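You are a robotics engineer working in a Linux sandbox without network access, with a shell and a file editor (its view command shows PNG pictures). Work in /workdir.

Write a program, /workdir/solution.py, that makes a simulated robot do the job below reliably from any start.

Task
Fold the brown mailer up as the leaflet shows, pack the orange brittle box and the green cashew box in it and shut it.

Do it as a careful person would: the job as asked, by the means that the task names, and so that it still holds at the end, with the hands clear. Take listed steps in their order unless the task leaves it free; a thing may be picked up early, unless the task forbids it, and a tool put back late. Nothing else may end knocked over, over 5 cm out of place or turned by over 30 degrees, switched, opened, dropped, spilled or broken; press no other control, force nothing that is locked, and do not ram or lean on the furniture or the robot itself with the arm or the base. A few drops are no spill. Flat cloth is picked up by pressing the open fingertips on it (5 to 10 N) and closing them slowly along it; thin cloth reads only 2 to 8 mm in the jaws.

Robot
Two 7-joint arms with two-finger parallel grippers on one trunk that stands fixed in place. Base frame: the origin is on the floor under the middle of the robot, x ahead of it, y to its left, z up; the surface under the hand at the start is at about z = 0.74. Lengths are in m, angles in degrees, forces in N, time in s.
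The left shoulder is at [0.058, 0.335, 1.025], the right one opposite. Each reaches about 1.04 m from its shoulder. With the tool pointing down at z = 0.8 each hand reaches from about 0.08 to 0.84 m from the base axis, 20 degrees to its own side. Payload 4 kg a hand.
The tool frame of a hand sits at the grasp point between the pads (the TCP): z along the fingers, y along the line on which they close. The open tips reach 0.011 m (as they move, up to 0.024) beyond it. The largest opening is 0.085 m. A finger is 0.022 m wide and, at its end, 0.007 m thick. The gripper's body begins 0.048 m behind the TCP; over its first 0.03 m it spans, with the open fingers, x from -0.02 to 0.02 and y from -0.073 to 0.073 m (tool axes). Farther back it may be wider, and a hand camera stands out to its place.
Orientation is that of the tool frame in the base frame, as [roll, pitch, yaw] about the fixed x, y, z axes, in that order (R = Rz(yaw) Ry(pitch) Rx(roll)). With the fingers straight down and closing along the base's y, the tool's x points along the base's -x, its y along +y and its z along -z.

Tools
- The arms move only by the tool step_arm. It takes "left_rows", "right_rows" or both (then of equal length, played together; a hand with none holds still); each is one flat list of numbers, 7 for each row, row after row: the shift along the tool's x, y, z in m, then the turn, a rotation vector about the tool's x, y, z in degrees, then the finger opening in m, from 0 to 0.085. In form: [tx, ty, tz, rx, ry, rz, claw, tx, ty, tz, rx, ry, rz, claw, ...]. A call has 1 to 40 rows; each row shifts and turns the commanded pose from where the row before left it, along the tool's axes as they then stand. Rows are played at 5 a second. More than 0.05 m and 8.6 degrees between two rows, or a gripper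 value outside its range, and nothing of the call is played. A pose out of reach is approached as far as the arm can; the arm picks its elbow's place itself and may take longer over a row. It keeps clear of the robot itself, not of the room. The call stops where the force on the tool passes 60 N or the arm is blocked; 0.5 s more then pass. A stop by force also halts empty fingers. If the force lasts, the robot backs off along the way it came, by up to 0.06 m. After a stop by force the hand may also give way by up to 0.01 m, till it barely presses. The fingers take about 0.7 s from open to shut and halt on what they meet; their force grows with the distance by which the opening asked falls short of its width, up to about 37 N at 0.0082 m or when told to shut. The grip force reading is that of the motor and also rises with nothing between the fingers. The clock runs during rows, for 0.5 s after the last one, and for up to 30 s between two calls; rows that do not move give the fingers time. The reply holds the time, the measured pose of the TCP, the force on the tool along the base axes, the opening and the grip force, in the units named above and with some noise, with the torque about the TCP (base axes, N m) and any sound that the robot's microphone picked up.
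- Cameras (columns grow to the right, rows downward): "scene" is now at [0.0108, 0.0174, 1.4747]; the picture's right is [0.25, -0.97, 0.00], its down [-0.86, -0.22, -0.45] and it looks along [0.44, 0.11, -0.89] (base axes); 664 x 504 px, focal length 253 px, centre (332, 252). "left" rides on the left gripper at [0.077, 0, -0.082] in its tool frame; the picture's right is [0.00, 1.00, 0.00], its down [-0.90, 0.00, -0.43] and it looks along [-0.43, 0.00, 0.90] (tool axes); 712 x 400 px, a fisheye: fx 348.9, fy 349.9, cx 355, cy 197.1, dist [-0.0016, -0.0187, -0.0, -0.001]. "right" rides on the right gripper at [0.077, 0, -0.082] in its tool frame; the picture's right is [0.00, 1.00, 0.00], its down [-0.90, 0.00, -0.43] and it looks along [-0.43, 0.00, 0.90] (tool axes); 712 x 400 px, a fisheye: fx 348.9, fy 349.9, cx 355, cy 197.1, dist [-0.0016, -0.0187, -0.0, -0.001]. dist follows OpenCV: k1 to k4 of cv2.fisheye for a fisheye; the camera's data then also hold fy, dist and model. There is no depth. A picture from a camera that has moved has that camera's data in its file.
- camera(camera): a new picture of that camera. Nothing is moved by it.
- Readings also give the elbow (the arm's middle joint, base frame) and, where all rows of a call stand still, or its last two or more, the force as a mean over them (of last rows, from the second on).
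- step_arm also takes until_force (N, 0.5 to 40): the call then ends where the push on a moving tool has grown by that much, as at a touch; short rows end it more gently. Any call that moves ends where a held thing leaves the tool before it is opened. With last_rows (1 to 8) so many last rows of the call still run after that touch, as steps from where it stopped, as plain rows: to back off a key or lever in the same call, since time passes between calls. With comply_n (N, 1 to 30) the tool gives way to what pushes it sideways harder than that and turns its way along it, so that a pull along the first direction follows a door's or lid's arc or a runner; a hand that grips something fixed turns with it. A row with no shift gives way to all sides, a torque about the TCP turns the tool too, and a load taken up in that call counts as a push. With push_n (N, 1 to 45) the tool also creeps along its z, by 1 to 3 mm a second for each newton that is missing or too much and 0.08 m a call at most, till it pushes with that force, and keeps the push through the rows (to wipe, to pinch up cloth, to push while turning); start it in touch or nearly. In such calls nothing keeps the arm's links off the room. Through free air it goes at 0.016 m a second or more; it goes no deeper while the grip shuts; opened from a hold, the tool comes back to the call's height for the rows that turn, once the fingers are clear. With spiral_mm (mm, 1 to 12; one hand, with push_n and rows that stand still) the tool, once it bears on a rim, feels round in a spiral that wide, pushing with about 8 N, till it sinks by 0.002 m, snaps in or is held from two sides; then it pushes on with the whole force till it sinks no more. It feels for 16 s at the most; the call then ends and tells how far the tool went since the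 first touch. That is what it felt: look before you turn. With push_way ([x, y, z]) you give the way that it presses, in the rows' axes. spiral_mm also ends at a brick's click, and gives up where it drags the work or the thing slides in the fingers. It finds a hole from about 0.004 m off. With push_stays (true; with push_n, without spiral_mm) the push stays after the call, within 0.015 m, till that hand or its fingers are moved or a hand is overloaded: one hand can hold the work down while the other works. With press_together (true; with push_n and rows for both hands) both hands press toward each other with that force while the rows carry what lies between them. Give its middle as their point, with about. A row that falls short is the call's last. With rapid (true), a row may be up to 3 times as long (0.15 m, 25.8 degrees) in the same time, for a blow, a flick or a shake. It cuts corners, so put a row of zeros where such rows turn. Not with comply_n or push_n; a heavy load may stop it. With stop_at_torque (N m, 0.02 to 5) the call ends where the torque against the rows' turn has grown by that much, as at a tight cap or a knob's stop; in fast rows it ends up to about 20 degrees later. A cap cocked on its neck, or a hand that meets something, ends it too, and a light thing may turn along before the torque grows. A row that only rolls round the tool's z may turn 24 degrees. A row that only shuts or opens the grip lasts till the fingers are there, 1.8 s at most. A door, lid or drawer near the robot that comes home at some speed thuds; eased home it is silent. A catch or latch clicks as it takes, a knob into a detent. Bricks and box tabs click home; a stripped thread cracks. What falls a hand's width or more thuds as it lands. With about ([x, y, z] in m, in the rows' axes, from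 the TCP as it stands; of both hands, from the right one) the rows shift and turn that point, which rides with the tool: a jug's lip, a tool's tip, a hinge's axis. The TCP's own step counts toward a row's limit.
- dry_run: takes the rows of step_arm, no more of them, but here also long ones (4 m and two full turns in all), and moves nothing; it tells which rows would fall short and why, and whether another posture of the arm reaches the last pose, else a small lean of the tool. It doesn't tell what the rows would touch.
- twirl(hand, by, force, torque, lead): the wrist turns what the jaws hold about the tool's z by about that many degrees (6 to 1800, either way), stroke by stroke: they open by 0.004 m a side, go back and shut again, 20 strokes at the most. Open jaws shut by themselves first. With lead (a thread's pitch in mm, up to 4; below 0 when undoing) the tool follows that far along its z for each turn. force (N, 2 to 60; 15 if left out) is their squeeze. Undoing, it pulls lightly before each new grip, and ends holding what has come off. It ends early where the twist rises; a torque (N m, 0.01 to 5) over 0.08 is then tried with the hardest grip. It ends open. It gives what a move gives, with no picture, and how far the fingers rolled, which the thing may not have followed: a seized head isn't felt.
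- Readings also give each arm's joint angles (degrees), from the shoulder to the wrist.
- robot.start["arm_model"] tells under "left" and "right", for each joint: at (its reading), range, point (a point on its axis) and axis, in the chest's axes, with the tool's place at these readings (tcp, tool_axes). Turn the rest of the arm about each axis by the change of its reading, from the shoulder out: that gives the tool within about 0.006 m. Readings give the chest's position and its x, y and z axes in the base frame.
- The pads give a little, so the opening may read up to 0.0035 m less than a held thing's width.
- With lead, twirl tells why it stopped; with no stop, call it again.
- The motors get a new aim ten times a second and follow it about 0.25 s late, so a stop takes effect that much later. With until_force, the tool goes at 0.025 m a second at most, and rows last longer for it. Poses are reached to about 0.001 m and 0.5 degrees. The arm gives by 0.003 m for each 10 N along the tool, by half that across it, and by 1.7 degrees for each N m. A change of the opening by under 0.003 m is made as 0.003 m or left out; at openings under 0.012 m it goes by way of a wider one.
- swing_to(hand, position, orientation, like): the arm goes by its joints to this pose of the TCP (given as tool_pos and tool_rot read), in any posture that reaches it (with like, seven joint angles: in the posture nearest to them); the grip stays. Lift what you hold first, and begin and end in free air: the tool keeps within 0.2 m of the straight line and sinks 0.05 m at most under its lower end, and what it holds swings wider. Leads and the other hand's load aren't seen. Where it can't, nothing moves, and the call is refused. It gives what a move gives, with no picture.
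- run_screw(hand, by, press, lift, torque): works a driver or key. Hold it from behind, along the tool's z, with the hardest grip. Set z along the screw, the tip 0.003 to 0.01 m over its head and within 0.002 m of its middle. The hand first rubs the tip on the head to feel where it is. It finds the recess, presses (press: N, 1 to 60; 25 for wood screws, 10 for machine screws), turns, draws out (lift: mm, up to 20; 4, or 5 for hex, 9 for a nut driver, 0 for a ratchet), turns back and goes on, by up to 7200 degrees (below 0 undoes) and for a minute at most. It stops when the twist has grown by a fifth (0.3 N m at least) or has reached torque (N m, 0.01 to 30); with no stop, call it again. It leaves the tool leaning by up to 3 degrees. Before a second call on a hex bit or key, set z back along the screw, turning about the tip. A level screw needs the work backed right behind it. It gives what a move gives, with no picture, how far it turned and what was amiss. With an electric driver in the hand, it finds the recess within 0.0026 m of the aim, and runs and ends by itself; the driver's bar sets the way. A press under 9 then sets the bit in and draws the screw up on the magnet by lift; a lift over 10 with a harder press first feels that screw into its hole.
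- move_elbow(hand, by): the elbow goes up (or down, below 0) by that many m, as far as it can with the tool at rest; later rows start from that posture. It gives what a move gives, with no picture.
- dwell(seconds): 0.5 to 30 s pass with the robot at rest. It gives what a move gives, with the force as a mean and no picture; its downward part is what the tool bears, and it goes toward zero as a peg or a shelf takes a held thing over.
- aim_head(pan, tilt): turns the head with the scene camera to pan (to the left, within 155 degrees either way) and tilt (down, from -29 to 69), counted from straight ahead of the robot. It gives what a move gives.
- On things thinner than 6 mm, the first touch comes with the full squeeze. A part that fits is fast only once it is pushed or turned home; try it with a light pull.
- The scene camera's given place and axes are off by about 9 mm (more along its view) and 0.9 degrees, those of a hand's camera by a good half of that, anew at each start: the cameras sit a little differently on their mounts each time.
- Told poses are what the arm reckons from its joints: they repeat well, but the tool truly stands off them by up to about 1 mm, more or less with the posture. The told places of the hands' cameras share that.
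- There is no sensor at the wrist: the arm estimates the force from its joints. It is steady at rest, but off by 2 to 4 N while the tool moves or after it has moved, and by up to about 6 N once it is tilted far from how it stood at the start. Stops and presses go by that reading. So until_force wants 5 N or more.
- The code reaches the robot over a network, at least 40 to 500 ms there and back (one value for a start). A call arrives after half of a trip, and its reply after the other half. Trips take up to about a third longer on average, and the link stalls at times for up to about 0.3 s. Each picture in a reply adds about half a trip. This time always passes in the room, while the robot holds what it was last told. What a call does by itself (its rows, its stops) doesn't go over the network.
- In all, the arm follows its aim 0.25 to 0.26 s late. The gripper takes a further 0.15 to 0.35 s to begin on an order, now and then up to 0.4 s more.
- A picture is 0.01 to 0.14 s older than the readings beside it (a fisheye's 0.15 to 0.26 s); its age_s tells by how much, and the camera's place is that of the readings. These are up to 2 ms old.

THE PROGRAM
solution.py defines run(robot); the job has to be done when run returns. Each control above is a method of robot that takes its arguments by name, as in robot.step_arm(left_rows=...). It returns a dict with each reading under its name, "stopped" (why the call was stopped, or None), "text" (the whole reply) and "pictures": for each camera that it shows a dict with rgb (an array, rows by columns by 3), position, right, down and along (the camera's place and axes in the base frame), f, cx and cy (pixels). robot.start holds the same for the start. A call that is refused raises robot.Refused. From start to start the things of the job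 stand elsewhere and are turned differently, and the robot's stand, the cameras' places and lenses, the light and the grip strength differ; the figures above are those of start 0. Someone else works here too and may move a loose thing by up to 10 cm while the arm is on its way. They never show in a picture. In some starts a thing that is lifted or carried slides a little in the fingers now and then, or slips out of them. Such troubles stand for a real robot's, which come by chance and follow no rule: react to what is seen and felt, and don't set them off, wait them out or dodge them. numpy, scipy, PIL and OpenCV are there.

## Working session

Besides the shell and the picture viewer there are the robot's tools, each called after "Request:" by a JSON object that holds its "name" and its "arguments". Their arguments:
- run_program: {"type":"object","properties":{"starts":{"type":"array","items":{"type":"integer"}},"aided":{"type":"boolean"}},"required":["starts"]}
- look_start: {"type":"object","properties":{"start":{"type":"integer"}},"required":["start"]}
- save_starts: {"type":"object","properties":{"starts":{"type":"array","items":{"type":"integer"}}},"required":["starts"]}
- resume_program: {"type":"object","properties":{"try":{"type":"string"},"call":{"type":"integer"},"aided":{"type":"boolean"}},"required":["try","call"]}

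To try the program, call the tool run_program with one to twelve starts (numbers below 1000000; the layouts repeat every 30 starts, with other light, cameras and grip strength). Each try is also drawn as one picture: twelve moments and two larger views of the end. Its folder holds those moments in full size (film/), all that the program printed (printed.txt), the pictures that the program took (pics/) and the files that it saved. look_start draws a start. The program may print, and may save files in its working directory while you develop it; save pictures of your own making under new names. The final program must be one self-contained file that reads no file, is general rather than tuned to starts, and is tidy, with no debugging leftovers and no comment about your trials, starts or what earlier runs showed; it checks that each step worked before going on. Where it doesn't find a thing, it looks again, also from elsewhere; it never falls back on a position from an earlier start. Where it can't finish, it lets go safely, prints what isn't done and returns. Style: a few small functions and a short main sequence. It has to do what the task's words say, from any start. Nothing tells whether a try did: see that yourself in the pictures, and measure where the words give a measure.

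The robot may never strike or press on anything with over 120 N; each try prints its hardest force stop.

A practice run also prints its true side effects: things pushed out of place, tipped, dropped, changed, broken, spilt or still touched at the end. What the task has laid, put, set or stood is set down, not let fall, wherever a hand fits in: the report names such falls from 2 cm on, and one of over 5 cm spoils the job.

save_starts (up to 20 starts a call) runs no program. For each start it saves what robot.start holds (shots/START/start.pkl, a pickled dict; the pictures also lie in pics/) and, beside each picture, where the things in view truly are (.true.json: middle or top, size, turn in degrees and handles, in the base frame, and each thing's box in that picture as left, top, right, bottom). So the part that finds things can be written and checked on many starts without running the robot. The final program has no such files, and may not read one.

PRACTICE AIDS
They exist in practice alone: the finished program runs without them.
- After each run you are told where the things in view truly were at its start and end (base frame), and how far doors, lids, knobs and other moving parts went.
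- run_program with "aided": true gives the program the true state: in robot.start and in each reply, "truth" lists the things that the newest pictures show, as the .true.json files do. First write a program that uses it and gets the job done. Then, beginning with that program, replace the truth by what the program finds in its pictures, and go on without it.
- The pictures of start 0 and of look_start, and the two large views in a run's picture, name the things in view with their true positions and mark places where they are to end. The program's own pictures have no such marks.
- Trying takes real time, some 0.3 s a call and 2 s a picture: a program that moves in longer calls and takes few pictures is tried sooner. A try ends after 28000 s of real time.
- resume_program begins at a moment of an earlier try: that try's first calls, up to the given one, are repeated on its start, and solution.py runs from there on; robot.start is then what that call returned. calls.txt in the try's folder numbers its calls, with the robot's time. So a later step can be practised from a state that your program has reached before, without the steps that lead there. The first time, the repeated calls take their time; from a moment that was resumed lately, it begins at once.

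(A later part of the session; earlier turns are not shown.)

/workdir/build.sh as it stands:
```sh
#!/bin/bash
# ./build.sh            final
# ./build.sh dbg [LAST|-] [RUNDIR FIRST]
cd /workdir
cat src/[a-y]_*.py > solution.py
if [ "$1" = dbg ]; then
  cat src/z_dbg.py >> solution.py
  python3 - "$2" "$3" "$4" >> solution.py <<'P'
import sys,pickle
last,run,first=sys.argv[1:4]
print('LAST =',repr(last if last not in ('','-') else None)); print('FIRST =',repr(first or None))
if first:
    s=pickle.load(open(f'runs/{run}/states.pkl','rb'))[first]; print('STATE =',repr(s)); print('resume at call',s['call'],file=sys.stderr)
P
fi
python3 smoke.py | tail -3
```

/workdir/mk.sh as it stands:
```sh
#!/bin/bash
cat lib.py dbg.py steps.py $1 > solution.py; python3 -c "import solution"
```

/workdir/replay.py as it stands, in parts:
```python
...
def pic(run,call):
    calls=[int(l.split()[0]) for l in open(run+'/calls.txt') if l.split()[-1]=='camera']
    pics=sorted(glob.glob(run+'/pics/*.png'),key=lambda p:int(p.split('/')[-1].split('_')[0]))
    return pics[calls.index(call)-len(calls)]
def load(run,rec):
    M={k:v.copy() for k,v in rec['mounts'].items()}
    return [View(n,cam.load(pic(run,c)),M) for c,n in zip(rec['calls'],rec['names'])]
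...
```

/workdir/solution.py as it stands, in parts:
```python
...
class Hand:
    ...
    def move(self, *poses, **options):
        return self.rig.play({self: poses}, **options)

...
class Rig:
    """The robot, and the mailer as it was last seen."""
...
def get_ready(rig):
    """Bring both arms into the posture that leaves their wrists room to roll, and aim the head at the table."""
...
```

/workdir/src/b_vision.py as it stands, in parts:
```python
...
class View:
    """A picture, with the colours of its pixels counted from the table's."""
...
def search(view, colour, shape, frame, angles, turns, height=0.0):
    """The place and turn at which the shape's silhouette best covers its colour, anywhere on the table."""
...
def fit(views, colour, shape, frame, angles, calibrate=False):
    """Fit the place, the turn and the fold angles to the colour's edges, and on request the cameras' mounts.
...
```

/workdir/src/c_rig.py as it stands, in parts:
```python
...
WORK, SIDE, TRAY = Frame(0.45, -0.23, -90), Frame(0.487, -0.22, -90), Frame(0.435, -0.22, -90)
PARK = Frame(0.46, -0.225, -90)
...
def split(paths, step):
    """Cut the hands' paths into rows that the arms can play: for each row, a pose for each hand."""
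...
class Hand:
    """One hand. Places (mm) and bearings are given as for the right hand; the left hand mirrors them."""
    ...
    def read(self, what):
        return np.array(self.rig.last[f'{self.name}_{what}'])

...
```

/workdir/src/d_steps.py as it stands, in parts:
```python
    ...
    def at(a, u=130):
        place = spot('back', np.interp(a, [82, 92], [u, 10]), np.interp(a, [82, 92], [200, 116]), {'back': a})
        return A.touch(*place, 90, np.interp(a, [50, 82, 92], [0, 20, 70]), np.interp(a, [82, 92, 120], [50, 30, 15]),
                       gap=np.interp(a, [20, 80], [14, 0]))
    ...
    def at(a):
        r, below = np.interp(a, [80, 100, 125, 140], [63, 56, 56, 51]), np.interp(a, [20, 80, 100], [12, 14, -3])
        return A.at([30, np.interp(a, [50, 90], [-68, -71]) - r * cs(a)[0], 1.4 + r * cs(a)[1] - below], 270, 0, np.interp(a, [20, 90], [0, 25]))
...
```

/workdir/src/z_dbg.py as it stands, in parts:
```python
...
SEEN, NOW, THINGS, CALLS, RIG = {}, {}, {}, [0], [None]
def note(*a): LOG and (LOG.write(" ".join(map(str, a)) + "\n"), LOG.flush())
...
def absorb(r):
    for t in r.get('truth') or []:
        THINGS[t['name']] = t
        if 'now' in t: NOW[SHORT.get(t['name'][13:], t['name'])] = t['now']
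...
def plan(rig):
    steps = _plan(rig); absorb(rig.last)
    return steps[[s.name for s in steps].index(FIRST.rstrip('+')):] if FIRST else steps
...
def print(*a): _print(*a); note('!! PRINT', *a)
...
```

View /workdir/runs/070_start142/film.png

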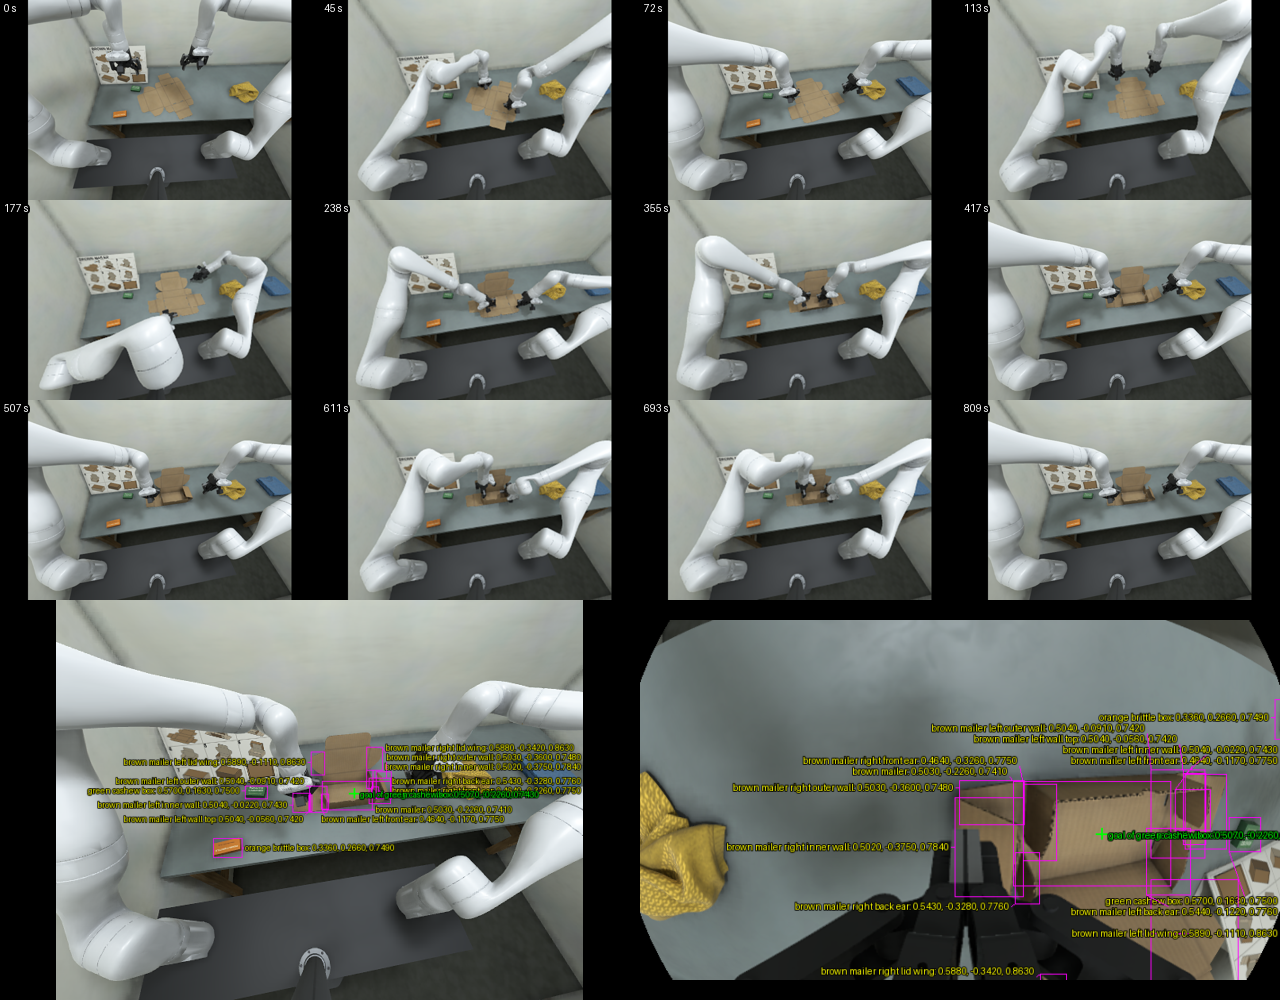

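```bash
cd /workdir && cat > peek.py <<'E'
def run(robot):
    seen = {}
    for c in ('scene', 'left', 'right'):
        r = robot.camera(camera=c)
        for t in r.get('truth') or []:
            if 'now' in t: seen[t['name'][13:]] = t['now']
            elif t['name'] == 'brown mailer': seen['M'] = (t['centre'], t['yaw'], t.get('tilt'))
    print(seen)
    print({k: v for k, v in robot.start.items() if k.endswith(('pos', 'force', 'width', 'rot'))})
E
cp peek.py solution.py; grep -n -A22 "== right side wall" runs/066_start43/log.txt | cut -c1-200 | head -24
```

```text
130:== right side wall (resume at call 134, t=356.6)
131-135 pinch_ears L-101,-1,81 w85 f0,-1,-0 R192,-76,139 f1,-2,-3 e7 | M1,1 y0.0
132-136 pinch_ears L-100,0,64 w86 f-0,-0,6 R192,-76,139 f1,-2,-3 e7 | M1,1 y0.0
133-137 pinch_ears L-100,-1,57 w53 f-4,-1,13 R192,-76,139 f0,-2,-3 e7 | M1,1 y0.0 B=86 F=92
134-138 lean_in L-100,-1,58 w53 f-4,-3,13 R216,-46,136 f-1,-0,-3 e7 | M1,1 y0.0
135-139 lean_in L-100,-1,57 w53 f-4,-3,13 R236,-24,133 f-1,-2,-3 e7 | M1,1 y0.1
136-140 lean_in L-100,-1,58 w53 f-3,-4,13 R255,-1,129 f0,-1,-3 e7 | M1,1 y-0.0
137-141 roll_side L-100,-1,57 w53 f-3,-4,13 R256,-0,8 f-1,-2,-2 e7 | M1,1 y-0.0
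138-142 roll_side L-100,-1,57 w53 f-3,-4,13 R126,-0,113 w76 f-0,-2,1 e7 | M1,1 y-0.1 ri=34 ro=81 rt=13
139-143 roll_side L-100,-2,58 w53 f-3,-4,14 R104,-0,36 w76 f-0,-1,2 e7 | M1,1 y-0.1 rbe=90 ri=110 ro=90 rt=24
140-144 roll_side L-99,-1,58 w53 f-2,-4,12 R91,30,27 w32 f-1,-1,-2 e7 | M1,2 y0.4 ri=132 rt=20
141-145 press L-98,-1,58 w53 f-2,-3,13 R102,30,21 w10 f-3,-2,-2 e7 | M2,2 y0.3 ri=124 rt=55
142-146 press L-98,-2,57 w53 f-2,-3,12 R102,31,13 w9 f9,-6,39 e7 | M2,2 y0.3 ri=113 rt=67
143-147 press L-98,-2,57 w53 f-2,-3,12 R100,30,9 w14 f6,-8,36 <heard: click, click> e7 | M2,2 y0.3 ri=86 rt=94
144-148 roll_side L-98,-2,57 w53 f-2,-4,13 R100,30,88 w41 f1,-3,-1 e7 | M2,2 y0.3
145-149 fold_side L-101,-16,90 w52 f-1,0,1 R101,30,88 w41 f1,-3,-1 e8 | M2,2 y0.3 lfe=85
146-150 park L-180,-74,140 f-0,1,1 R191,-78,139 f-1,-0,-4 e23 | M2,2 y0.1
147-    fit brown [151, 152, 153] share 0.99 err -1,-0 y-0.0 B=88/87 rbe=88/90 F=88/91 rfe=88/90 lbe=87/85 lfe=88/85 ro=88/90 ri=89/86 rt=91/93 0.4s
148-    fit brown [151, 152, 153] share 0.99 err -1,-0 y-0.0 B=87/87 rbe=88/90 F=87/91 rfe=88/90 lbe=87/85 lfe=88/85 ro=88/90 ri=59/86 rt=55/93 0.4s
149-    fit brown [151, 152, 153] share 0.75 err -1,-0 y-0.0 B=87/87 rbe=85/90 F=76/91 rfe=88/90 lbe=87/85 lfe=88/85 ro=20/90 ri=22/86 rt=0/93 0.4s
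150-== left side lifted (resume at call 153, t=408.8)
151-154 pinch_front L-181,-76,140 f-1,2,0 R-4,-86,73 w30 f-1,-0,-3 e23 | M1,0 y0.0
152-155 pinch_front L-181,-75,140 f-0,2,1 R-4,-62,33 w3 f-1,0,-3 e23 | M1,-1 y-0.0
```

Request:
{"name": "resume_program", "arguments": {"try": "070_start142", "call": 183, "aided": true}}

```text
start 142: the program ran to its end; ended at 478 s after 3 calls; force stops 0; side effects: order box left front ear is still touched; order box left back ear is still touched; order box right side is still touched; order box right roll is still touched; order box right inner is still touched; picture: runs/071_start142/film.png
truly, at the start (base frame, m): brown mailer middle [0.516, -0.159, 0.741], turned 18.0 degrees; orange brittle box middle [0.336, 0.266, 0.749], turned 96.0 degrees; brown mailer inside top [0.515, -0.155, 0.743], turned 18.0 degrees; green cashew box middle [0.57, 0.163, 0.75], turned -101.0 degrees; brown mailer front wall middle [0.545, -0.247, 0.741], turned to 0.0 degrees (shut 90.0, open 0.0); brown mailer left front ear middle [0.424, -0.286, 0.741], turned to -0.0 degrees (shut 90.0, open 0.0); brown mailer left outer wall middle [0.388, -0.201, 0.741], turned to 0.0 degrees (shut 90.0, open 0.0); brown mailer tuck flap middle [0.431, 0.1, 0.741], turned to -0.0 degrees (shut 90.0, open 0.0); brown mailer left wall top middle [0.355, -0.212, 0.741], turned to 0.0 degrees (shut 90.0, open 0.0); brown mailer back wall middle [0.487, -0.07, 0.741], turned to -0.0 degrees (shut 90.0, open 0.0); brown mailer left inner wall middle [0.322, -0.223, 0.741], turned to 0.0 degrees (shut 90.0, open 0.0); brown mailer left back ear middle [0.366, -0.112, 0.741], turned to 0.0 degrees (shut 90.0, open 0.0); brown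 mailer lid middle [0.458, 0.016, 0.741], turned to -0.0 degrees (shut 90.0, open 0.0); brown mailer right front ear middle [0.666, -0.206, 0.741], turned to -0.0 degrees (shut 90.0, open 0.0); brown mailer right outer wall middle [0.644, -0.117, 0.741], turned to 0.0 degrees (shut 90.0, open 0.0); brown mailer right lid wing middle [0.568, 0.053, 0.741], turned to 0.0 degrees (shut 90.0, open 0.0)
truly, at the end (base frame, m): brown mailer middle [0.498, -0.217, 0.741], turned -89.0 degrees; orange brittle box middle [0.336, 0.266, 0.749], turned 96.0 degrees; brown mailer inside top [0.502, -0.217, 0.743], turned -89.0 degrees; green cashew box middle [0.57, 0.163, 0.75], turned -101.0 degrees; brown mailer right inner wall middle [0.499, -0.314, 0.776], turned to 113.8 degrees (shut 90.0, open 0.0); brown mailer right outer wall middle [0.499, -0.321, 0.773], turned to 90.3 degrees (shut 90.0, open 0.0); brown mailer right back ear middle [0.532, -0.317, 0.771], turned to 89.8 degrees (shut 90.0, open 0.0); brown mailer right wall top middle [0.499, -0.317, 0.806], turned to 66.1 degrees (shut 90.0, open 0.0); brown mailer right front ear middle [0.466, -0.318, 0.771], turned to 89.8 degrees (shut 90.0, open 0.0); brown mailer left front ear middle [0.464, -0.117, 0.771], turned to 88.6 degrees (shut 90.0, open 0.0); brown mailer left back ear middle [0.53, -0.116, 0.771], turned to 86.6 degrees (shut 90.0, open 0.0); brown mailer left outer wall middle [0.497, -0.082, 0.742], turned to 0.1 degrees (shut 90.0, open 0.0); brown mailer left lid wing middle [0.557, -0.101, 0.865], turned to -0.3 degrees (shut 90.0, open 0.0); brown mailer left wall top middle [0.496, -0.048, 0.742], turned to 0.5 degrees (shut 90.0, open 0.0); brown mailer right lid wing middle [0.56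, -0.332, 0.865], turned to -1.6 degrees (shut 90.0, open 0.0); brown mailer back wall middle [0.559, -0.217, 0.773], turned to 91.4 degrees (shut 90.0, open 0.0)
truly, parts that move: brown mailer front wall turns from 90 (shut) to 0 (open) degrees: 0 at the start, -0.1 to 136.7 on the way, 91.5 at the end; brown mailer left front ear turns from 90 (shut) to 0 (open) degrees: -0 at the start, -4.2 to 150.3 on the way, 88.6 at the end; brown mailer left outer wall turns from 90 (shut) to 0 (open) degrees: 0 at the start, 0 to 1 on the way, 0.1 at the end; brown mailer tuck flap turns from 90 (shut) to 0 (open) degrees: -0 at the start, -0 to 0.3 on the way, 0.2 at the end; brown mailer left wall top turns from 90 (shut) to 0 (open) degrees: 0 at the start, 0 to 0.6 on the way, 0.5 at the end; brown mailer back wall turns from 90 (shut) to 0 (open) degrees: -0 at the start, -0.1 to 138.3 on the way, 91.4 at the end; brown mailer left inner wall turns from 90 (shut) to 0 (open) degrees: 0 at the start, 0 to 0 on the way, -0 at the end; brown mailer left back ear turns from 90 (shut) to 0 (open) degrees: 0 at the start, -5.6 to 146.6 on the way, 86.6 at the end
{'M': ([0.498, -0.217, 0.741], -89.0, 0), 'right inner wall': 114.0, 'right outer wall': 90.3, 'right back ear': 89.8, 'right wall top': 65.9, 'right front ear': 89.8, 'left front ear': 88.7, 'left back ear': 86.6, 'left outer wall': 0.1, 'left lid wing': -0.3, 'left wall top': 0.5, 'right lid wing': -1.6, 'back wall': 91.4}
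{'left_tool_pos': [0.4895, -0.1183, 0.8139], 'left_tool_rot': [-179.4, -0.2, -89.7], 'left_force': [-3.6, 2.9, 7.2], 'left_width': 0.0557, 'left_grasp_force': 1.4, 'right_tool_pos': [0.5072, -0.3172, 0.7746], 'right_tool_rot': [-179.1, 34.4, -179.4], 'right_force': [-6.2, -10.1, 43.6], 'right_width': 0.0091, 'right_grasp_force': 22.5}
```

```bash
cd /workdir && sed -n 70,130p src/z_dbg.py; ls runs/070_start142/pics | grep png | tr '\n' ' ' | cut -c1-1500; grep -n camera runs/070_start142/calls.txt | cut -d: -f1 | tr '\n' ' '
```

```text
                       true=f and (*f.o[:2], f.yaw), now={k: NOW[m] for k, m in MINE.items() if m in NOW}))
    pickle.dump(RECORD, open('fits.pkl', 'wb'))
    return out
_attempt, _get_ready, STATES = attempt, get_ready, {}
class Last(Exception): pass
def attempt(rig, step):
    if step.name == LAST: raise Last
    name = step.name
    while name in STATES: name += '+'
    STATES[name] = dict(call=CALLS[0], packed={k: float(v) for k, v in rig.packed.items()}, box=[*map(float, rig.box.o[:2]), float(rig.box.yaw)], angles={k: float(v) for k, v in rig.angles.items()}, mounts={k: v.tolist() for k, v in rig.mounts.items()},
                        **{h.name: (h.aim[0].tolist(), h.aim[1].tolist(), float(h.aim[2])) for h in rig.hands})
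    pickle.dump(STATES, open('states.pkl', 'wb'))
    note(f"== {name} (resume at call {CALLS[0]}, t={rig.last.get('time')})")
    ok = _attempt(rig, step)
    if not ok: note('!! FAILED', name); print('failed:', name)
    return ok
def plan(rig):
    steps = _plan(rig); absorb(rig.last)
    return steps[[s.name for s in steps].index(FIRST.rstrip('+')):] if FIRST else steps
def get_ready(rig):
    global look
    if not FIRST: return _get_ready(rig)
    CALLS[0] = STATE['call']; rig.calibrated = not FIRST.startswith('blank'); rig.box = Frame(*STATE['box']); rig.locked = {h for h in rig.hands if STATE['angles'].get(h.name + ' outer', 0) > 80}; rig.angles = STATE['angles']; rig.packed = STATE.get('packed', {}); rig.mounts.update({k: np.array((v + [0, 0])[:8]) for k, v in STATE['mounts'].items()})
    for h in rig.hands: h.aim = np.array(STATE[h.name][0]), np.array(STATE[h.name][1]), STATE[h.name][2]
    def look(rig):
        global look
        look = _look
_run, _print = run, print
def print(*a): _print(*a); note('!! PRINT', *a)
def run(robot):
    try: _run(robot)
    except Last: pass
    note('END', {k: round(v) for k, v in NOW.items()})
DROPS = []
_put = put
def put(rig, colour, u):
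    if not DROPS or DROPS[0][0] != colour: return _put(rig, colour, u)
    _, du, dv = DROPS.pop(0); L, w = rig.left, CARTONS[colour][1]
    L.go(L.at([265, -15, 80], w=w - 6), 80); L.move(L.at([-du, dv, 80], w=w - 6)); L.move(*[L.at([-du, dv, 80], w=w + 10)] * 4)
    rig.do('dwell', seconds=1); note('   DROPPED', [(t['centre'], t.get('tilt'), t['yaw']) for n, t in THINGS.items() if n.startswith(colour)])
    raise Trouble('test drop')
000_left.png 000_right.png 000_scene.png 007_scene.png 008_left.png 009_right.png 014_scene.png 015_left.png 016_right.png 021_scene.png 022_left.png 023_right.png 029_scene.png 030_left.png 031_right.png 037_scene.png 038_left.png 039_right.png 044_scene.png 045_left.png 046_right.png 051_scene.png 052_left.png 053_right.png 058_scene.png 059_left.png 060_right.png 065_scene.png 066_left.png 067_right.png 069_scene.png 070_left.png 071_right.png 074_left.png 075_right.png 078_scene.png 079_left.png 080_right.png 097_scene.png 098_left.png 099_right.png 113_scene.png 114_left.png 115_right.png 130_scene.png 131_left.png 132_right.png 143_scene.png 144_left.png 145_right.png 161_scene.png 162_left.png 163_right.png 179_scene.png 180_left.png 181_right.png 186_scene.png 187_left.png 188_right.png 198_scene.png 199_left.png 200_right.png 229_scene.png 230_left.png 231_right.png 259_scene.png 260_left.png 261_right.png 288_scene.png 289_left.png 290_right.png 316_scene.png 317_left.png 318_right.png 344_scene.png 345_left.png 346_right.png 
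6 7 8 12 13 14 18 19 20 24 25 26 30 31 32 36 37 38 42 43 44 48 49 50 54 55 56 58 59 60 62 63 65 66 67 80 81 82 92 93 94 107 108 109 118 119 120 134 135 136 150 151 152 157 158 159 168 169 170 196 197 198 224 225 226 251 252 253 278 279 280 305 306 307 
```

```bash
cd /workdir && cat > mkstate.py <<'E'
"""mkstate.py RUN 'STEP' CALL CALIB_CALLS...: rebuild a resume state for a final-build run from its pictures."""
import sys,glob,pickle
args=sys.argv[1:]
exec(open('replay.py').read().split("if __name__")[0])
run=glob.glob(f'runs/{args[0]}*')[0]; M={n:np.zeros(8) for n in ('scene','left','right')}
def views(calls): return [View(pic(run,c).split('_')[-1][:-4],cam.load(pic(run,c)),M) for c in calls]
cal=list(map(int,args[3:]))
V=views(cal); f=search(V[0],'brown',mailer_shape,WORK,{},range(0,360,5))
for _ in range(2): s,f,_a=fit(V[:3],'brown',mailer_shape,f,{},True)
s,f,_a=fit(V,'brown',mailer_shape,f,{},True); print(s,f.o,f.yaw,M)
class R: pass
rig=R(); rig.hands=[R(),R()]; rig.hands[0].name='left'; rig.hands[1].name='right'; rig.left=rig.hands[0]
A={}
for st in plan(rig):
    if st.name==args[1]: break
    A.update(st.angles)
c=int(args[2]); V=views([c-2,c-1,c]); f=search(V[0],'brown',mailer_shape,f,A,[0])
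for _ in range(2): s,f,A=fit(V,'brown',mailer_shape,f,A)
print(s,f.o,f.yaw,{k:round(v) for k,v in A.items()})
def aim(sign):
    h=Hand.__new__(Hand); h.sign=sign; p,Rm,w=h.at((185,-50,140),270,0,10,frame=PARK); return p.tolist(),Rm.tolist(),0.0
pickle.dump({args[1]:dict(call=c,packed={},box=[*map(float,f.o[:2]),float(f.yaw)],angles={k:float(v) for k,v in A.items()},mounts={k:v.tolist() for k,v in M.items()},left=aim(-1),right=aim(1))},open(run+'/states.pkl','wb'))
E
python3 mkstate.py 070_start142 'right side wall' 170 58 59 60 62 63 && ./build.sh dbg 'left side lifted' 070_start142 'right side wall'
```

```text
0.9688391523383062 [ 0.44167807 -0.2329225   0.74      ] -88.7374506519516 {'scene': array([-4.13860405, -5.38324244,  7.89622403, -0.21707727, -1.42841956,
       -0.52324121, -0.09358727, -0.02636416]), 'left': array([-1.57603073e+00,  3.91580925e+00, -1.28267548e+00,  2.91993286e-01,
       -4.35279889e-02, -1.50739681e-01,  1.70312699e-03,  3.44392684e-01]), 'right': array([ 1.73051926, -1.15688926,  9.85747985,  0.20889584,  0.50555666,
        0.05442526,  0.09196557, -0.31800447])}
0.9829092927425686 [ 0.48915536 -0.21693818  0.74      ] -89.68834011560153 {'back': 73, 'right back ear': 89, 'front': 79, 'right front ear': 88, 'left back ear': 87, 'left front ear': 88, 'right outer': 19, 'right inner': 23}
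smoke ok 17resume at call 170
```

Request:
{"name": "resume_program", "arguments": {"try": "070_start142", "call": 170, "aided": true}}

```text
start 142: the program ran to its end; ended at 487 s after 23 calls; force stops 0; side effects: none; picture: runs/072_start142/film.png
truly, at the start (base frame, m): brown mailer middle [0.516, -0.159, 0.741], turned 18.0 degrees; orange brittle box middle [0.336, 0.266, 0.749], turned 96.0 degrees; brown mailer inside top [0.515, -0.155, 0.743], turned 18.0 degrees; green cashew box middle [0.57, 0.163, 0.75], turned -101.0 degrees; brown mailer front wall middle [0.545, -0.247, 0.741], turned to 0.0 degrees (shut 90.0, open 0.0); brown mailer left front ear middle [0.424, -0.286, 0.741], turned to -0.0 degrees (shut 90.0, open 0.0); brown mailer left outer wall middle [0.388, -0.201, 0.741], turned to 0.0 degrees (shut 90.0, open 0.0); brown mailer tuck flap middle [0.431, 0.1, 0.741], turned to -0.0 degrees (shut 90.0, open 0.0); brown mailer left wall top middle [0.355, -0.212, 0.741], turned to 0.0 degrees (shut 90.0, open 0.0); brown mailer back wall middle [0.487, -0.07, 0.741], turned to -0.0 degrees (shut 90.0, open 0.0); brown mailer left inner wall middle [0.322, -0.223, 0.741], turned to 0.0 degrees (shut 90.0, open 0.0); brown mailer left back ear middle [0.366, -0.112, 0.741], turned to 0.0 degrees (shut 90.0, open 0.0); brown mailer lid middle [0.458, 0.016, 0.741], turned to -0.0 degrees (shut 90.0, open 0.0); brown mailer right front ear middle [0.666, -0.206, 0.741], turned to -0.0 degrees (shut 90.0, open 0.0); brown mailer right outer wall middle [0.644, -0.117, 0.741], turned to 0.0 degrees (shut 90.0, open 0.0); brown mailer right lid wing middle [0.568, 0.053, 0.741], turned to 0.0 degrees (shut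 90.0, open 0.0)
truly, at the end (base frame, m): brown mailer middle [0.493, -0.217, 0.741], turned -89.0 degrees; orange brittle box middle [0.336, 0.266, 0.749], turned 96.0 degrees; brown mailer inside top [0.497, -0.217, 0.743], turned -89.0 degrees; green cashew box middle [0.57, 0.163, 0.75], turned -101.0 degrees; brown mailer right wall top middle [0.494, -0.317, 0.804], turned to 92.7 degrees (shut 90.0, open 0.0); brown mailer left front ear middle [0.459, -0.117, 0.771], turned to 88.5 degrees (shut 90.0, open 0.0); brown mailer left lid wing middle [0.556, -0.101, 0.865], turned to -0.2 degrees (shut 90.0, open 0.0); brown mailer right lid wing middle [0.558, -0.332, 0.865], turned to 1.0 degrees (shut 90.0, open 0.0); brown mailer right outer wall middle [0.494, -0.321, 0.773], turned to 89.6 degrees (shut 90.0, open 0.0); brown mailer left wall top middle [0.491, -0.047, 0.742], turned to 0.5 degrees (shut 90.0, open 0.0); brown mailer left inner wall middle [0.491, -0.013, 0.742], turned to -0.0 degrees (shut 90.0, open 0.0); brown mailer right inner wall middle [0.494, -0.314, 0.773], turned to 86.6 degrees (shut 90.0, open 0.0); brown mailer left outer wall middle [0.492, -0.082, 0.742], turned to 0.2 degrees (shut 90.0, open 0.0); brown mailer left back ear middle [0.526, -0.116, 0.772], turned to 87.2 degrees (shut 90.0, open 0.0); brown mailer front wall middle [0.432, -0.218, 0.773], turned to 91.2 degrees (shut 90.0, open 0.0); brown mailer lid middle [0.557, -0.217, 0.864], turned to -1.0 degrees (shut 90.0, open 0.0)
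truly, parts that move: brown mailer front wall turns from 90 (shut) to 0 (open) degrees: 0 at the start, -0.1 to 136.7 on the way, 91.2 at the end; brown mailer left front ear turns from 90 (shut) to 0 (open) degrees: -0 at the start, -4.2 to 150.3 on the way, 88.5 at the end; brown mailer left outer wall turns from 90 (shut) to 0 (open) degrees: 0 at the start, 0 to 1 on the way, 0.2 at the end; brown mailer tuck flap turns from 90 (shut) to 0 (open) degrees: -0 at the start, -0 to 0.3 on the way, 0.2 at the end; brown mailer left wall top turns from 90 (shut) to 0 (open) degrees: 0 at the start, 0 to 0.6 on the way, 0.5 at the end; brown mailer back wall turns from 90 (shut) to 0 (open) degrees: -0 at the start, -0.1 to 138.3 on the way, 88.9 at the end; brown mailer left inner wall turns from 90 (shut) to 0 (open) degrees: 0 at the start, 0 to 0 on the way, -0 at the end; brown mailer left back ear turns from 90 (shut) to 0 (open) degrees: 0 at the start, -5.6 to 146.6 on the way, 87.2 at the end
```

```bash
cd /workdir && cut -c1-190 $(ls -d runs/* | tail -1)/log.txt | head -60
```

```text
== right side wall (resume at call 170, t=417.7)
171 pinch_ears L-101,1,80 w85 f-2,-0,-1 R193,-81,140 f-1,1,1 e7 | M0,-0 y-0.1 B=72 F=77 lbe=87 lfe=89 rbe=87 rfe=89 ri=17 ro=19 rt=6
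172 pinch_ears L-100,2,64 w86 f0,-1,7 R192,-81,140 f-1,1,0 e7 | M0,-0 y-0.1 B=76 F=81
173 pinch_ears L-100,1,60 w53 f-4,0,2 R193,-81,140 f-1,1,0 STOP stopped in row 9 (left hand): the held thing left the tool; the commanded pose is now the measured one e7 | M0,-0 y-0.2 B=83 F
174 pinch_ears L-99,0,58 w54 f-5,-5,14 R192,-80,140 f-1,-0,0 e7 | M0,1 y-0.2
175 lean_in L-99,-1,58 w54 f-5,-6,15 R217,-49,136 f1,-0,-1 e7 | M0,1 y-0.2
176 lean_in L-99,-1,58 w54 f-5,-6,15 R236,-25,133 f-0,-1,3 e7 | M0,1 y-0.2
177 lean_in L-99,-1,58 w54 f-4,-5,15 R255,-1,130 f2,0,2 e7 | M0,1 y-0.2
178 roll_side L-99,-1,58 w54 f-4,-5,15 R254,-0,8 f2,-1,1 e7 | M0,1 y-0.2
179 roll_side L-98,-1,58 w54 f-3,-5,15 R125,-1,113 w75 f0,-2,3 e7 | M0,1 y-0.1 ri=32 ro=81 rt=14
180 roll_side L-98,-1,58 w54 f-3,-5,16 R102,-0,36 w75 f-1,1,3 e7 | M0,1 y-0.1 lbe=90 lfe=92 rbe=90 ri=77 ro=90 rt=57
181 roll_side L-96,-1,57 w54 f-3,-5,14 R89,29,27 w32 f1,1,1 e7 | M1,3 y0.5 B=88 ri=101 rt=52
182 press L-96,-1,57 w54 f-2,-5,14 R100,29,21 w11 f-1,0,-0 e7 | M0,3 y0.4 ri=122 rt=55
183 press L-96,-2,57 w54 f-2,-4,13 R100,31,12 w10 f10,-7,42 e7 | M0,4 y0.6 ri=110 rt=70
184 press L-96,-2,57 w54 f-2,-4,13 R99,30,12 w14 f11,-5,44 e7 | M0,4 y0.6 ri=107 rt=72
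185 press L-96,-2,57 w54 f-2,-5,12 R100,30,11 w10 f10,-6,40 <heard: click, click> e7 | M0,4 y0.6 ri=99 rt=81
186 press L-96,-2,57 w54 f-3,-4,12 R98,30,10 w14 f10,-2,41 e7 | M0,4 y0.6 ri=87 rt=94
187 roll_side L-96,-2,56 w54 f-4,-5,12 R99,29,89 w40 f1,-1,1 e7 | M0,4 y0.5
188 fold_side L-100,-14,88 w52 f-1,0,-2 R99,29,89 w40 f1,-1,2 STOP stopped in row 2 (left hand): the held thing left the tool; the commanded pose is now the measured one e8 | M0,4 y0.5 lbe=8
189 fold_side L-100,-16,90 w52 f-2,-0,0 R100,30,90 w40 f2,0,1 e8 | M0,4 y0.5
190 park L-177,-79,140 f-1,-0,0 R192,-80,140 f1,-0,1 e23 | M0,4 y0.3
    fit brown [191, 192, 193] share 0.97 err 0,-0 y-0.0 B=89/89 rbe=88/90 F=87/91 rfe=88/90 lbe=88/87 lfe=88/88 ro=89/90 ri=89/87 rt=91/93 0.3s
    fit brown [191, 192, 193] share 0.97 err 0,0 y-0.1 B=89/89 rbe=88/90 F=87/91 rfe=88/90 lbe=88/87 lfe=88/88 ro=89/90 ri=60/87 rt=55/93 0.3s
    fit brown [191, 192, 193] share 0.75 err 1,0 y0.0 B=89/89 rbe=87/90 F=79/91 rfe=88/90 lbe=87/87 lfe=88/88 ro=19/90 ri=23/87 rt=0/93 0.3s
END {'ri': 87, 'lfe': 88, 'rfe': 90, 'rt': 93, 'lt': 0, 'li': 0, 'ro': 90, 'lo': 0, 'lbe': 87, 'lw': 0, 'rbe': 90, 'rw': 1, 'F': 91, 'B': 89, 'LID': -1}
```

```bash
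cd /workdir && cat > exp_tail.py <<'E'

def run(robot):
    rig = Rig(robot); get_ready(rig); absorb(rig.last); A, H = rig.right, rig.left; CALLS[0] = 183
    def at(u, z, w, side=0, v=30, lean=33): return A.at([u, v, z], 270, 270, lean, w, side)
    A.aim = at(97, -5, 8.3); H.aim = H.at([100, 0, 49], 180, w=53)
    def st(*p, **o):
        SEEN.pop('ri', 0); SEEN.pop('rt', 0); A.move(*p, **o); note('      w', A.read('width'), 'grip', A.read('grasp_force'), NOW['ri'], NOW['rt'], NOW['ro'], NOW['F'] if 'F' in NOW else '', NOW['B'])
        return 'click' in rig.heard
    EXP
E
mk() { ./build.sh dbg 'left side lifted' 070_start142 'right side wall' >/dev/null 2>&1; python3 - "$1" >> solution.py <<'P'
import sys
print(open('exp_tail.py').read().replace('EXP', sys.argv[1].replace('\n','\n    ')))
P
python3 -m py_compile solution.py; }; declare -f mk > mk.sh
mk "for squeeze in (6, 6, 3, 0):
    if st(*[at(97, -7, 14)] * 5): break
    st(*[at(97, -6, squeeze)] * 5)"
```

```text
(no output)
```

Request:
{"name": "resume_program", "arguments": {"try": "070_start142", "call": 183, "aided": true}}

```text
start 142: the program ran to its end; ended at 498 s after 8 calls; force stops 0; side effects: order box left front ear is still touched; order box left back ear is still touched; order box right side is still touched; order box right roll is still touched; order box right inner is still touched; order box left dust is still touched; picture: runs/073_start142/film.png
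truly, at the start (base frame, m): brown mailer middle [0.516, -0.159, 0.741], turned 18.0 degrees; orange brittle box middle [0.336, 0.266, 0.749], turned 96.0 degrees; brown mailer inside top [0.515, -0.155, 0.743], turned 18.0 degrees; green cashew box middle [0.57, 0.163, 0.75], turned -101.0 degrees; brown mailer front wall middle [0.545, -0.247, 0.741], turned to 0.0 degrees (shut 90.0, open 0.0); brown mailer left front ear middle [0.424, -0.286, 0.741], turned to -0.0 degrees (shut 90.0, open 0.0); brown mailer left outer wall middle [0.388, -0.201, 0.741], turned to 0.0 degrees (shut 90.0, open 0.0); brown mailer tuck flap middle [0.431, 0.1, 0.741], turned to -0.0 degrees (shut 90.0, open 0.0); brown mailer left wall top middle [0.355, -0.212, 0.741], turned to 0.0 degrees (shut 90.0, open 0.0); brown mailer back wall middle [0.487, -0.07, 0.741], turned to -0.0 degrees (shut 90.0, open 0.0); brown mailer left inner wall middle [0.322, -0.223, 0.741], turned to 0.0 degrees (shut 90.0, open 0.0); brown mailer left back ear middle [0.366, -0.112, 0.741], turned to 0.0 degrees (shut 90.0, open 0.0); brown mailer lid middle [0.458, 0.016, 0.741], turned to -0.0 degrees (shut 90.0, open 0.0); brown mailer right front ear middle [0.666, -0.206, 0.741], turned to -0.0 degrees (shut 90.0, open 0.0); brown mailer right outer wall middle [0.644, -0.117, 0.741], turned to 0.0 degrees (shut 90.0, open 0.0); brown mailer right lid wing middle [0.568, 0.053, 0.741], turned to 0.0 degrees (shut 90.0, open 0.0)
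truly, at the end (base frame, m): brown mailer middle [0.496, -0.215, 0.741], turned -89.0 degrees; orange brittle box middle [0.336, 0.266, 0.749], turned 96.0 degrees; brown mailer inside top [0.5, -0.215, 0.743], turned -89.0 degrees; green cashew box middle [0.57, 0.163, 0.75], turned -101.0 degrees; brown mailer right outer wall middle [0.498, -0.318, 0.773], turned to 90.0 degrees (shut 90.0, open 0.0); brown mailer right inner wall middle [0.498, -0.312, 0.776], turned to 110.1 degrees (shut 90.0, open 0.0); brown mailer right back ear middle [0.531, -0.315, 0.771], turned to 89.6 degrees (shut 90.0, open 0.0); brown mailer right wall top middle [0.498, -0.315, 0.806], turned to 70.0 degrees (shut 90.0, open 0.0); brown mailer right front ear middle [0.465, -0.316, 0.771], turned to 89.6 degrees (shut 90.0, open 0.0); brown mailer left front ear middle [0.461, -0.116, 0.771], turned to 90.7 degrees (shut 90.0, open 0.0); brown mailer left back ear middle [0.528, -0.114, 0.771], turned to 88.8 degrees (shut 90.0, open 0.0); brown mailer left outer wall middle [0.494, -0.08, 0.742], turned to 0.2 degrees (shut 90.0, open 0.0); brown mailer left lid wing middle [0.556, -0.099, 0.865], turned to -0.7 degrees (shut 90.0, open 0.0); brown mailer left wall top middle [0.494, -0.045, 0.742], turned to 0.5 degrees (shut 90.0, open 0.0); brown mailer right lid wing middle [0.56, -0.329, 0.865], turned to -1.5 degrees (shut 90.0, open 0.0); brown mailer back wall middle [0.557, -0.214, 0.773], turned to 91.3 degrees (shut 90.0, open 0.0)
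truly, parts that move: brown mailer front wall turns from 90 (shut) to 0 (open) degrees: 0 at the start, 0 to 0 on the way, 0 at the end; brown mailer left front ear turns from 90 (shut) to 0 (open) degrees: -0 at the start, -0 to 90.7 on the way, 90.7 at the end; brown mailer left outer wall turns from 90 (shut) to 0 (open) degrees: 0 at the start, 0 to 0.2 on the way, 0.2 at the end; brown mailer tuck flap turns from 90 (shut) to 0 (open) degrees: -0 at the start, -0 to -0 on the way, -0 at the end; brown mailer left wall top turns from 90 (shut) to 0 (open) degrees: 0 at the start, 0 to 0.5 on the way, 0.5 at the end; brown mailer back wall turns from 90 (shut) to 0 (open) degrees: -0 at the start, -0 to 91.4 on the way, 91.3 at the end; brown mailer left inner wall turns from 90 (shut) to 0 (open) degrees: 0 at the start, 0 to 0 on the way, 0 at the end; brown mailer left back ear turns from 90 (shut) to 0 (open) degrees: 0 at the start, 0 to 88.8 on the way, 88.8 at the end
```

```bash
cd /workdir && cut -c1-190 $(ls -d runs/* | tail -1)/log.txt | head -60
```

```text
184 st L-99,1,54 w56 f-3,-4,7 R99,29,12 w14 f13,-4,43 e7 | M0,9 y0.3 B=91 lbe=86 lfe=89 rbe=90 rfe=90 ri=107 ro=90 rt=68
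      w 0.0144 grip 0.6 107.3 68.3 90.2  91.4
185 st L-99,1,54 w56 f-3,-3,8 R100,29,11 w10 f13,-3,42 e7 | M0,9 y0.3 ri=110 rt=70
      w 0.0096 grip 21.0 110.3 69.7 90.0  91.3
186 st L-99,1,53 w56 f-2,-2,8 R99,29,11 w14 f13,-6,45 e7 | M0,9 y-0.1 ri=109 rt=70
      w 0.0144 grip 0.0 109.3 69.6 89.9  91.4
187 st L-99,1,53 w56 f-3,-2,7 R100,29,11 w9 f12,-4,42 e7 | M-1,8 y0.4 ri=110 rt=70
      w 0.0091 grip 21.3 110.0 70.0 89.9  91.3
188 st L-99,1,53 w56 f-2,-1,8 R98,29,11 w14 f13,-7,45 e7 | M-1,8 y0.1 ri=109 rt=70
      w 0.0144 grip 0.0 109.2 69.6 89.9  91.4
189 st L-99,0,53 w56 f-2,0,6 R99,29,11 w9 f10,-8,40 e7 | M-2,8 y0.4 ri=110 rt=70
      w 0.0091 grip 26.3 109.9 70.1 89.9  91.3
190 st L-99,0,52 w56 f-2,0,7 R98,29,12 w14 f10,-8,43 e7 | M-2,8 y0.4 ri=109 rt=70
      w 0.0144 grip 0.1 109.1 69.7 89.9  91.3
191 st L-99,-0,53 w56 f-3,-1,8 R98,29,12 w9 f13,-3,45 e7 | M-2,7 y0.7 ri=110 rt=70
      w 0.0091 grip 43.0 110.1 70.0 90.0  91.3
```

```bash
cd /workdir && . ./mk.sh && mk "H.move(H.at([100, -4, 64], 180, w=53), H.at([100, -15, 90], 180, w=53))
for squeeze in (6, 6, 3, 0):
    if st(*[at(97, -7, 14)] * 5): break
    st(*[at(97, -6, squeeze)] * 5)"
```

```text
(no output)
```

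Request:
{"name": "resume_program", "arguments": {"try": "070_start142", "call": 183, "aided": true}}

```text
start 142: the program ran to its end; ended at 481 s after 3 calls; force stops 0; side effects: order box right roll is still touched; picture: runs/074_start142/film.png
truly, at the start (base frame, m): brown mailer middle [0.516, -0.159, 0.741], turned 18.0 degrees; orange brittle box middle [0.336, 0.266, 0.749], turned 96.0 degrees; brown mailer inside top [0.515, -0.155, 0.743], turned 18.0 degrees; green cashew box middle [0.57, 0.163, 0.75], turned -101.0 degrees; brown mailer front wall middle [0.545, -0.247, 0.741], turned to 0.0 degrees (shut 90.0, open 0.0); brown mailer left front ear middle [0.424, -0.286, 0.741], turned to -0.0 degrees (shut 90.0, open 0.0); brown mailer left outer wall middle [0.388, -0.201, 0.741], turned to 0.0 degrees (shut 90.0, open 0.0); brown mailer tuck flap middle [0.431, 0.1, 0.741], turned to -0.0 degrees (shut 90.0, open 0.0); brown mailer left wall top middle [0.355, -0.212, 0.741], turned to 0.0 degrees (shut 90.0, open 0.0); brown mailer back wall middle [0.487, -0.07, 0.741], turned to -0.0 degrees (shut 90.0, open 0.0); brown mailer left inner wall middle [0.322, -0.223, 0.741], turned to 0.0 degrees (shut 90.0, open 0.0); brown mailer left back ear middle [0.366, -0.112, 0.741], turned to 0.0 degrees (shut 90.0, open 0.0); brown mailer lid middle [0.458, 0.016, 0.741], turned to -0.0 degrees (shut 90.0, open 0.0); brown mailer right front ear middle [0.666, -0.206, 0.741], turned to -0.0 degrees (shut 90.0, open 0.0); brown mailer right outer wall middle [0.644, -0.117, 0.741], turned to 0.0 degrees (shut 90.0, open 0.0); brown mailer right lid wing middle [0.568, 0.053, 0.741], turned to 0.0 degrees (shut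 90.0, open 0.0)
truly, at the end (base frame, m): brown mailer middle [0.498, -0.217, 0.741], turned -89.0 degrees; orange brittle box middle [0.336, 0.266, 0.749], turned 96.0 degrees; brown mailer inside top [0.502, -0.217, 0.743], turned -89.0 degrees; green cashew box middle [0.57, 0.163, 0.75], turned -101.0 degrees; brown mailer right inner wall middle [0.499, -0.313, 0.773], turned to 86.0 degrees (shut 90.0, open 0.0); brown mailer right outer wall middle [0.499, -0.32, 0.773], turned to 90.4 degrees (shut 90.0, open 0.0); brown mailer right back ear middle [0.533, -0.316, 0.771], turned to 90.0 degrees (shut 90.0, open 0.0); brown mailer right wall top middle [0.499, -0.316, 0.804], turned to 94.3 degrees (shut 90.0, open 0.0); brown mailer right front ear middle [0.465, -0.317, 0.772], turned to 90.0 degrees (shut 90.0, open 0.0); brown mailer left front ear middle [0.463, -0.115, 0.772], turned to 85.6 degrees (shut 90.0, open 0.0); brown mailer left lid wing middle [0.558, -0.101, 0.865], turned to -0.3 degrees (shut 90.0, open 0.0); brown mailer left back ear middle [0.531, -0.114, 0.771], turned to 84.3 degrees (shut 90.0, open 0.0); brown mailer right lid wing middle [0.561, -0.332, 0.865], turned to -1.5 degrees (shut 90.0, open 0.0); brown mailer back wall middle [0.559, -0.216, 0.773], turned to 90.7 degrees (shut 90.0, open 0.0); brown mailer left outer wall middle [0.496, -0.082, 0.742], turned to 0.2 degrees (shut 90.0, open 0.0); brown mailer front wall middle [0.437, -0.218, 0.773], turned to 90.2 degrees (shut 90.0, open 0.0)
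truly, parts that move: brown mailer front wall turns from 90 (shut) to 0 (open) degrees: 0 at the start, 0 to 91.3 on the way, 90.2 at the end; brown mailer left front ear turns from 90 (shut) to 0 (open) degrees: -0 at the start, -0 to 88.7 on the way, 85.6 at the end; brown mailer left outer wall turns from 90 (shut) to 0 (open) degrees: 0 at the start, 0 to 0.2 on the way, 0.2 at the end; brown mailer tuck flap turns from 90 (shut) to 0 (open) degrees: -0 at the start, -0 to -0 on the way, -0 at the end; brown mailer left wall top turns from 90 (shut) to 0 (open) degrees: 0 at the start, 0 to 0.5 on the way, 0.5 at the end; brown mailer back wall turns from 90 (shut) to 0 (open) degrees: -0 at the start, -0 to 91.4 on the way, 90.7 at the end; brown mailer left inner wall turns from 90 (shut) to 0 (open) degrees: 0 at the start, 0 to 0 on the way, 0 at the end; brown mailer left back ear turns from 90 (shut) to 0 (open) degrees: 0 at the start, 0 to 86.6 on the way, 84.3 at the end
```

```bash
cd /workdir && cut -c1-190 $(ls -d runs/* | tail -1)/log.txt | head -60
```

```text
184 run L-100,-15,87 w53 f-1,-0,1 R100,32,14 w9 f2,0,1 STOP stopped in row 2 (left hand): the held thing left the tool; the commanded pose is now the measured one e8 | M0,9 y0.5 B=91 F=91 lb
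185 run L-100,-16,90 w53 f-1,0,1 R100,32,14 w9 f8,-7,42 e8 | M0,9 y0.5
186 st L-101,-16,91 w53 f-1,-1,-0 R98,30,9 w14 f6,-5,41 <heard: click, click> e8 | M0,9 y0.5 ri=86 rt=94
      w 0.0144 grip 0.1 86.0 94.3 90.4 90.2 90.7
```

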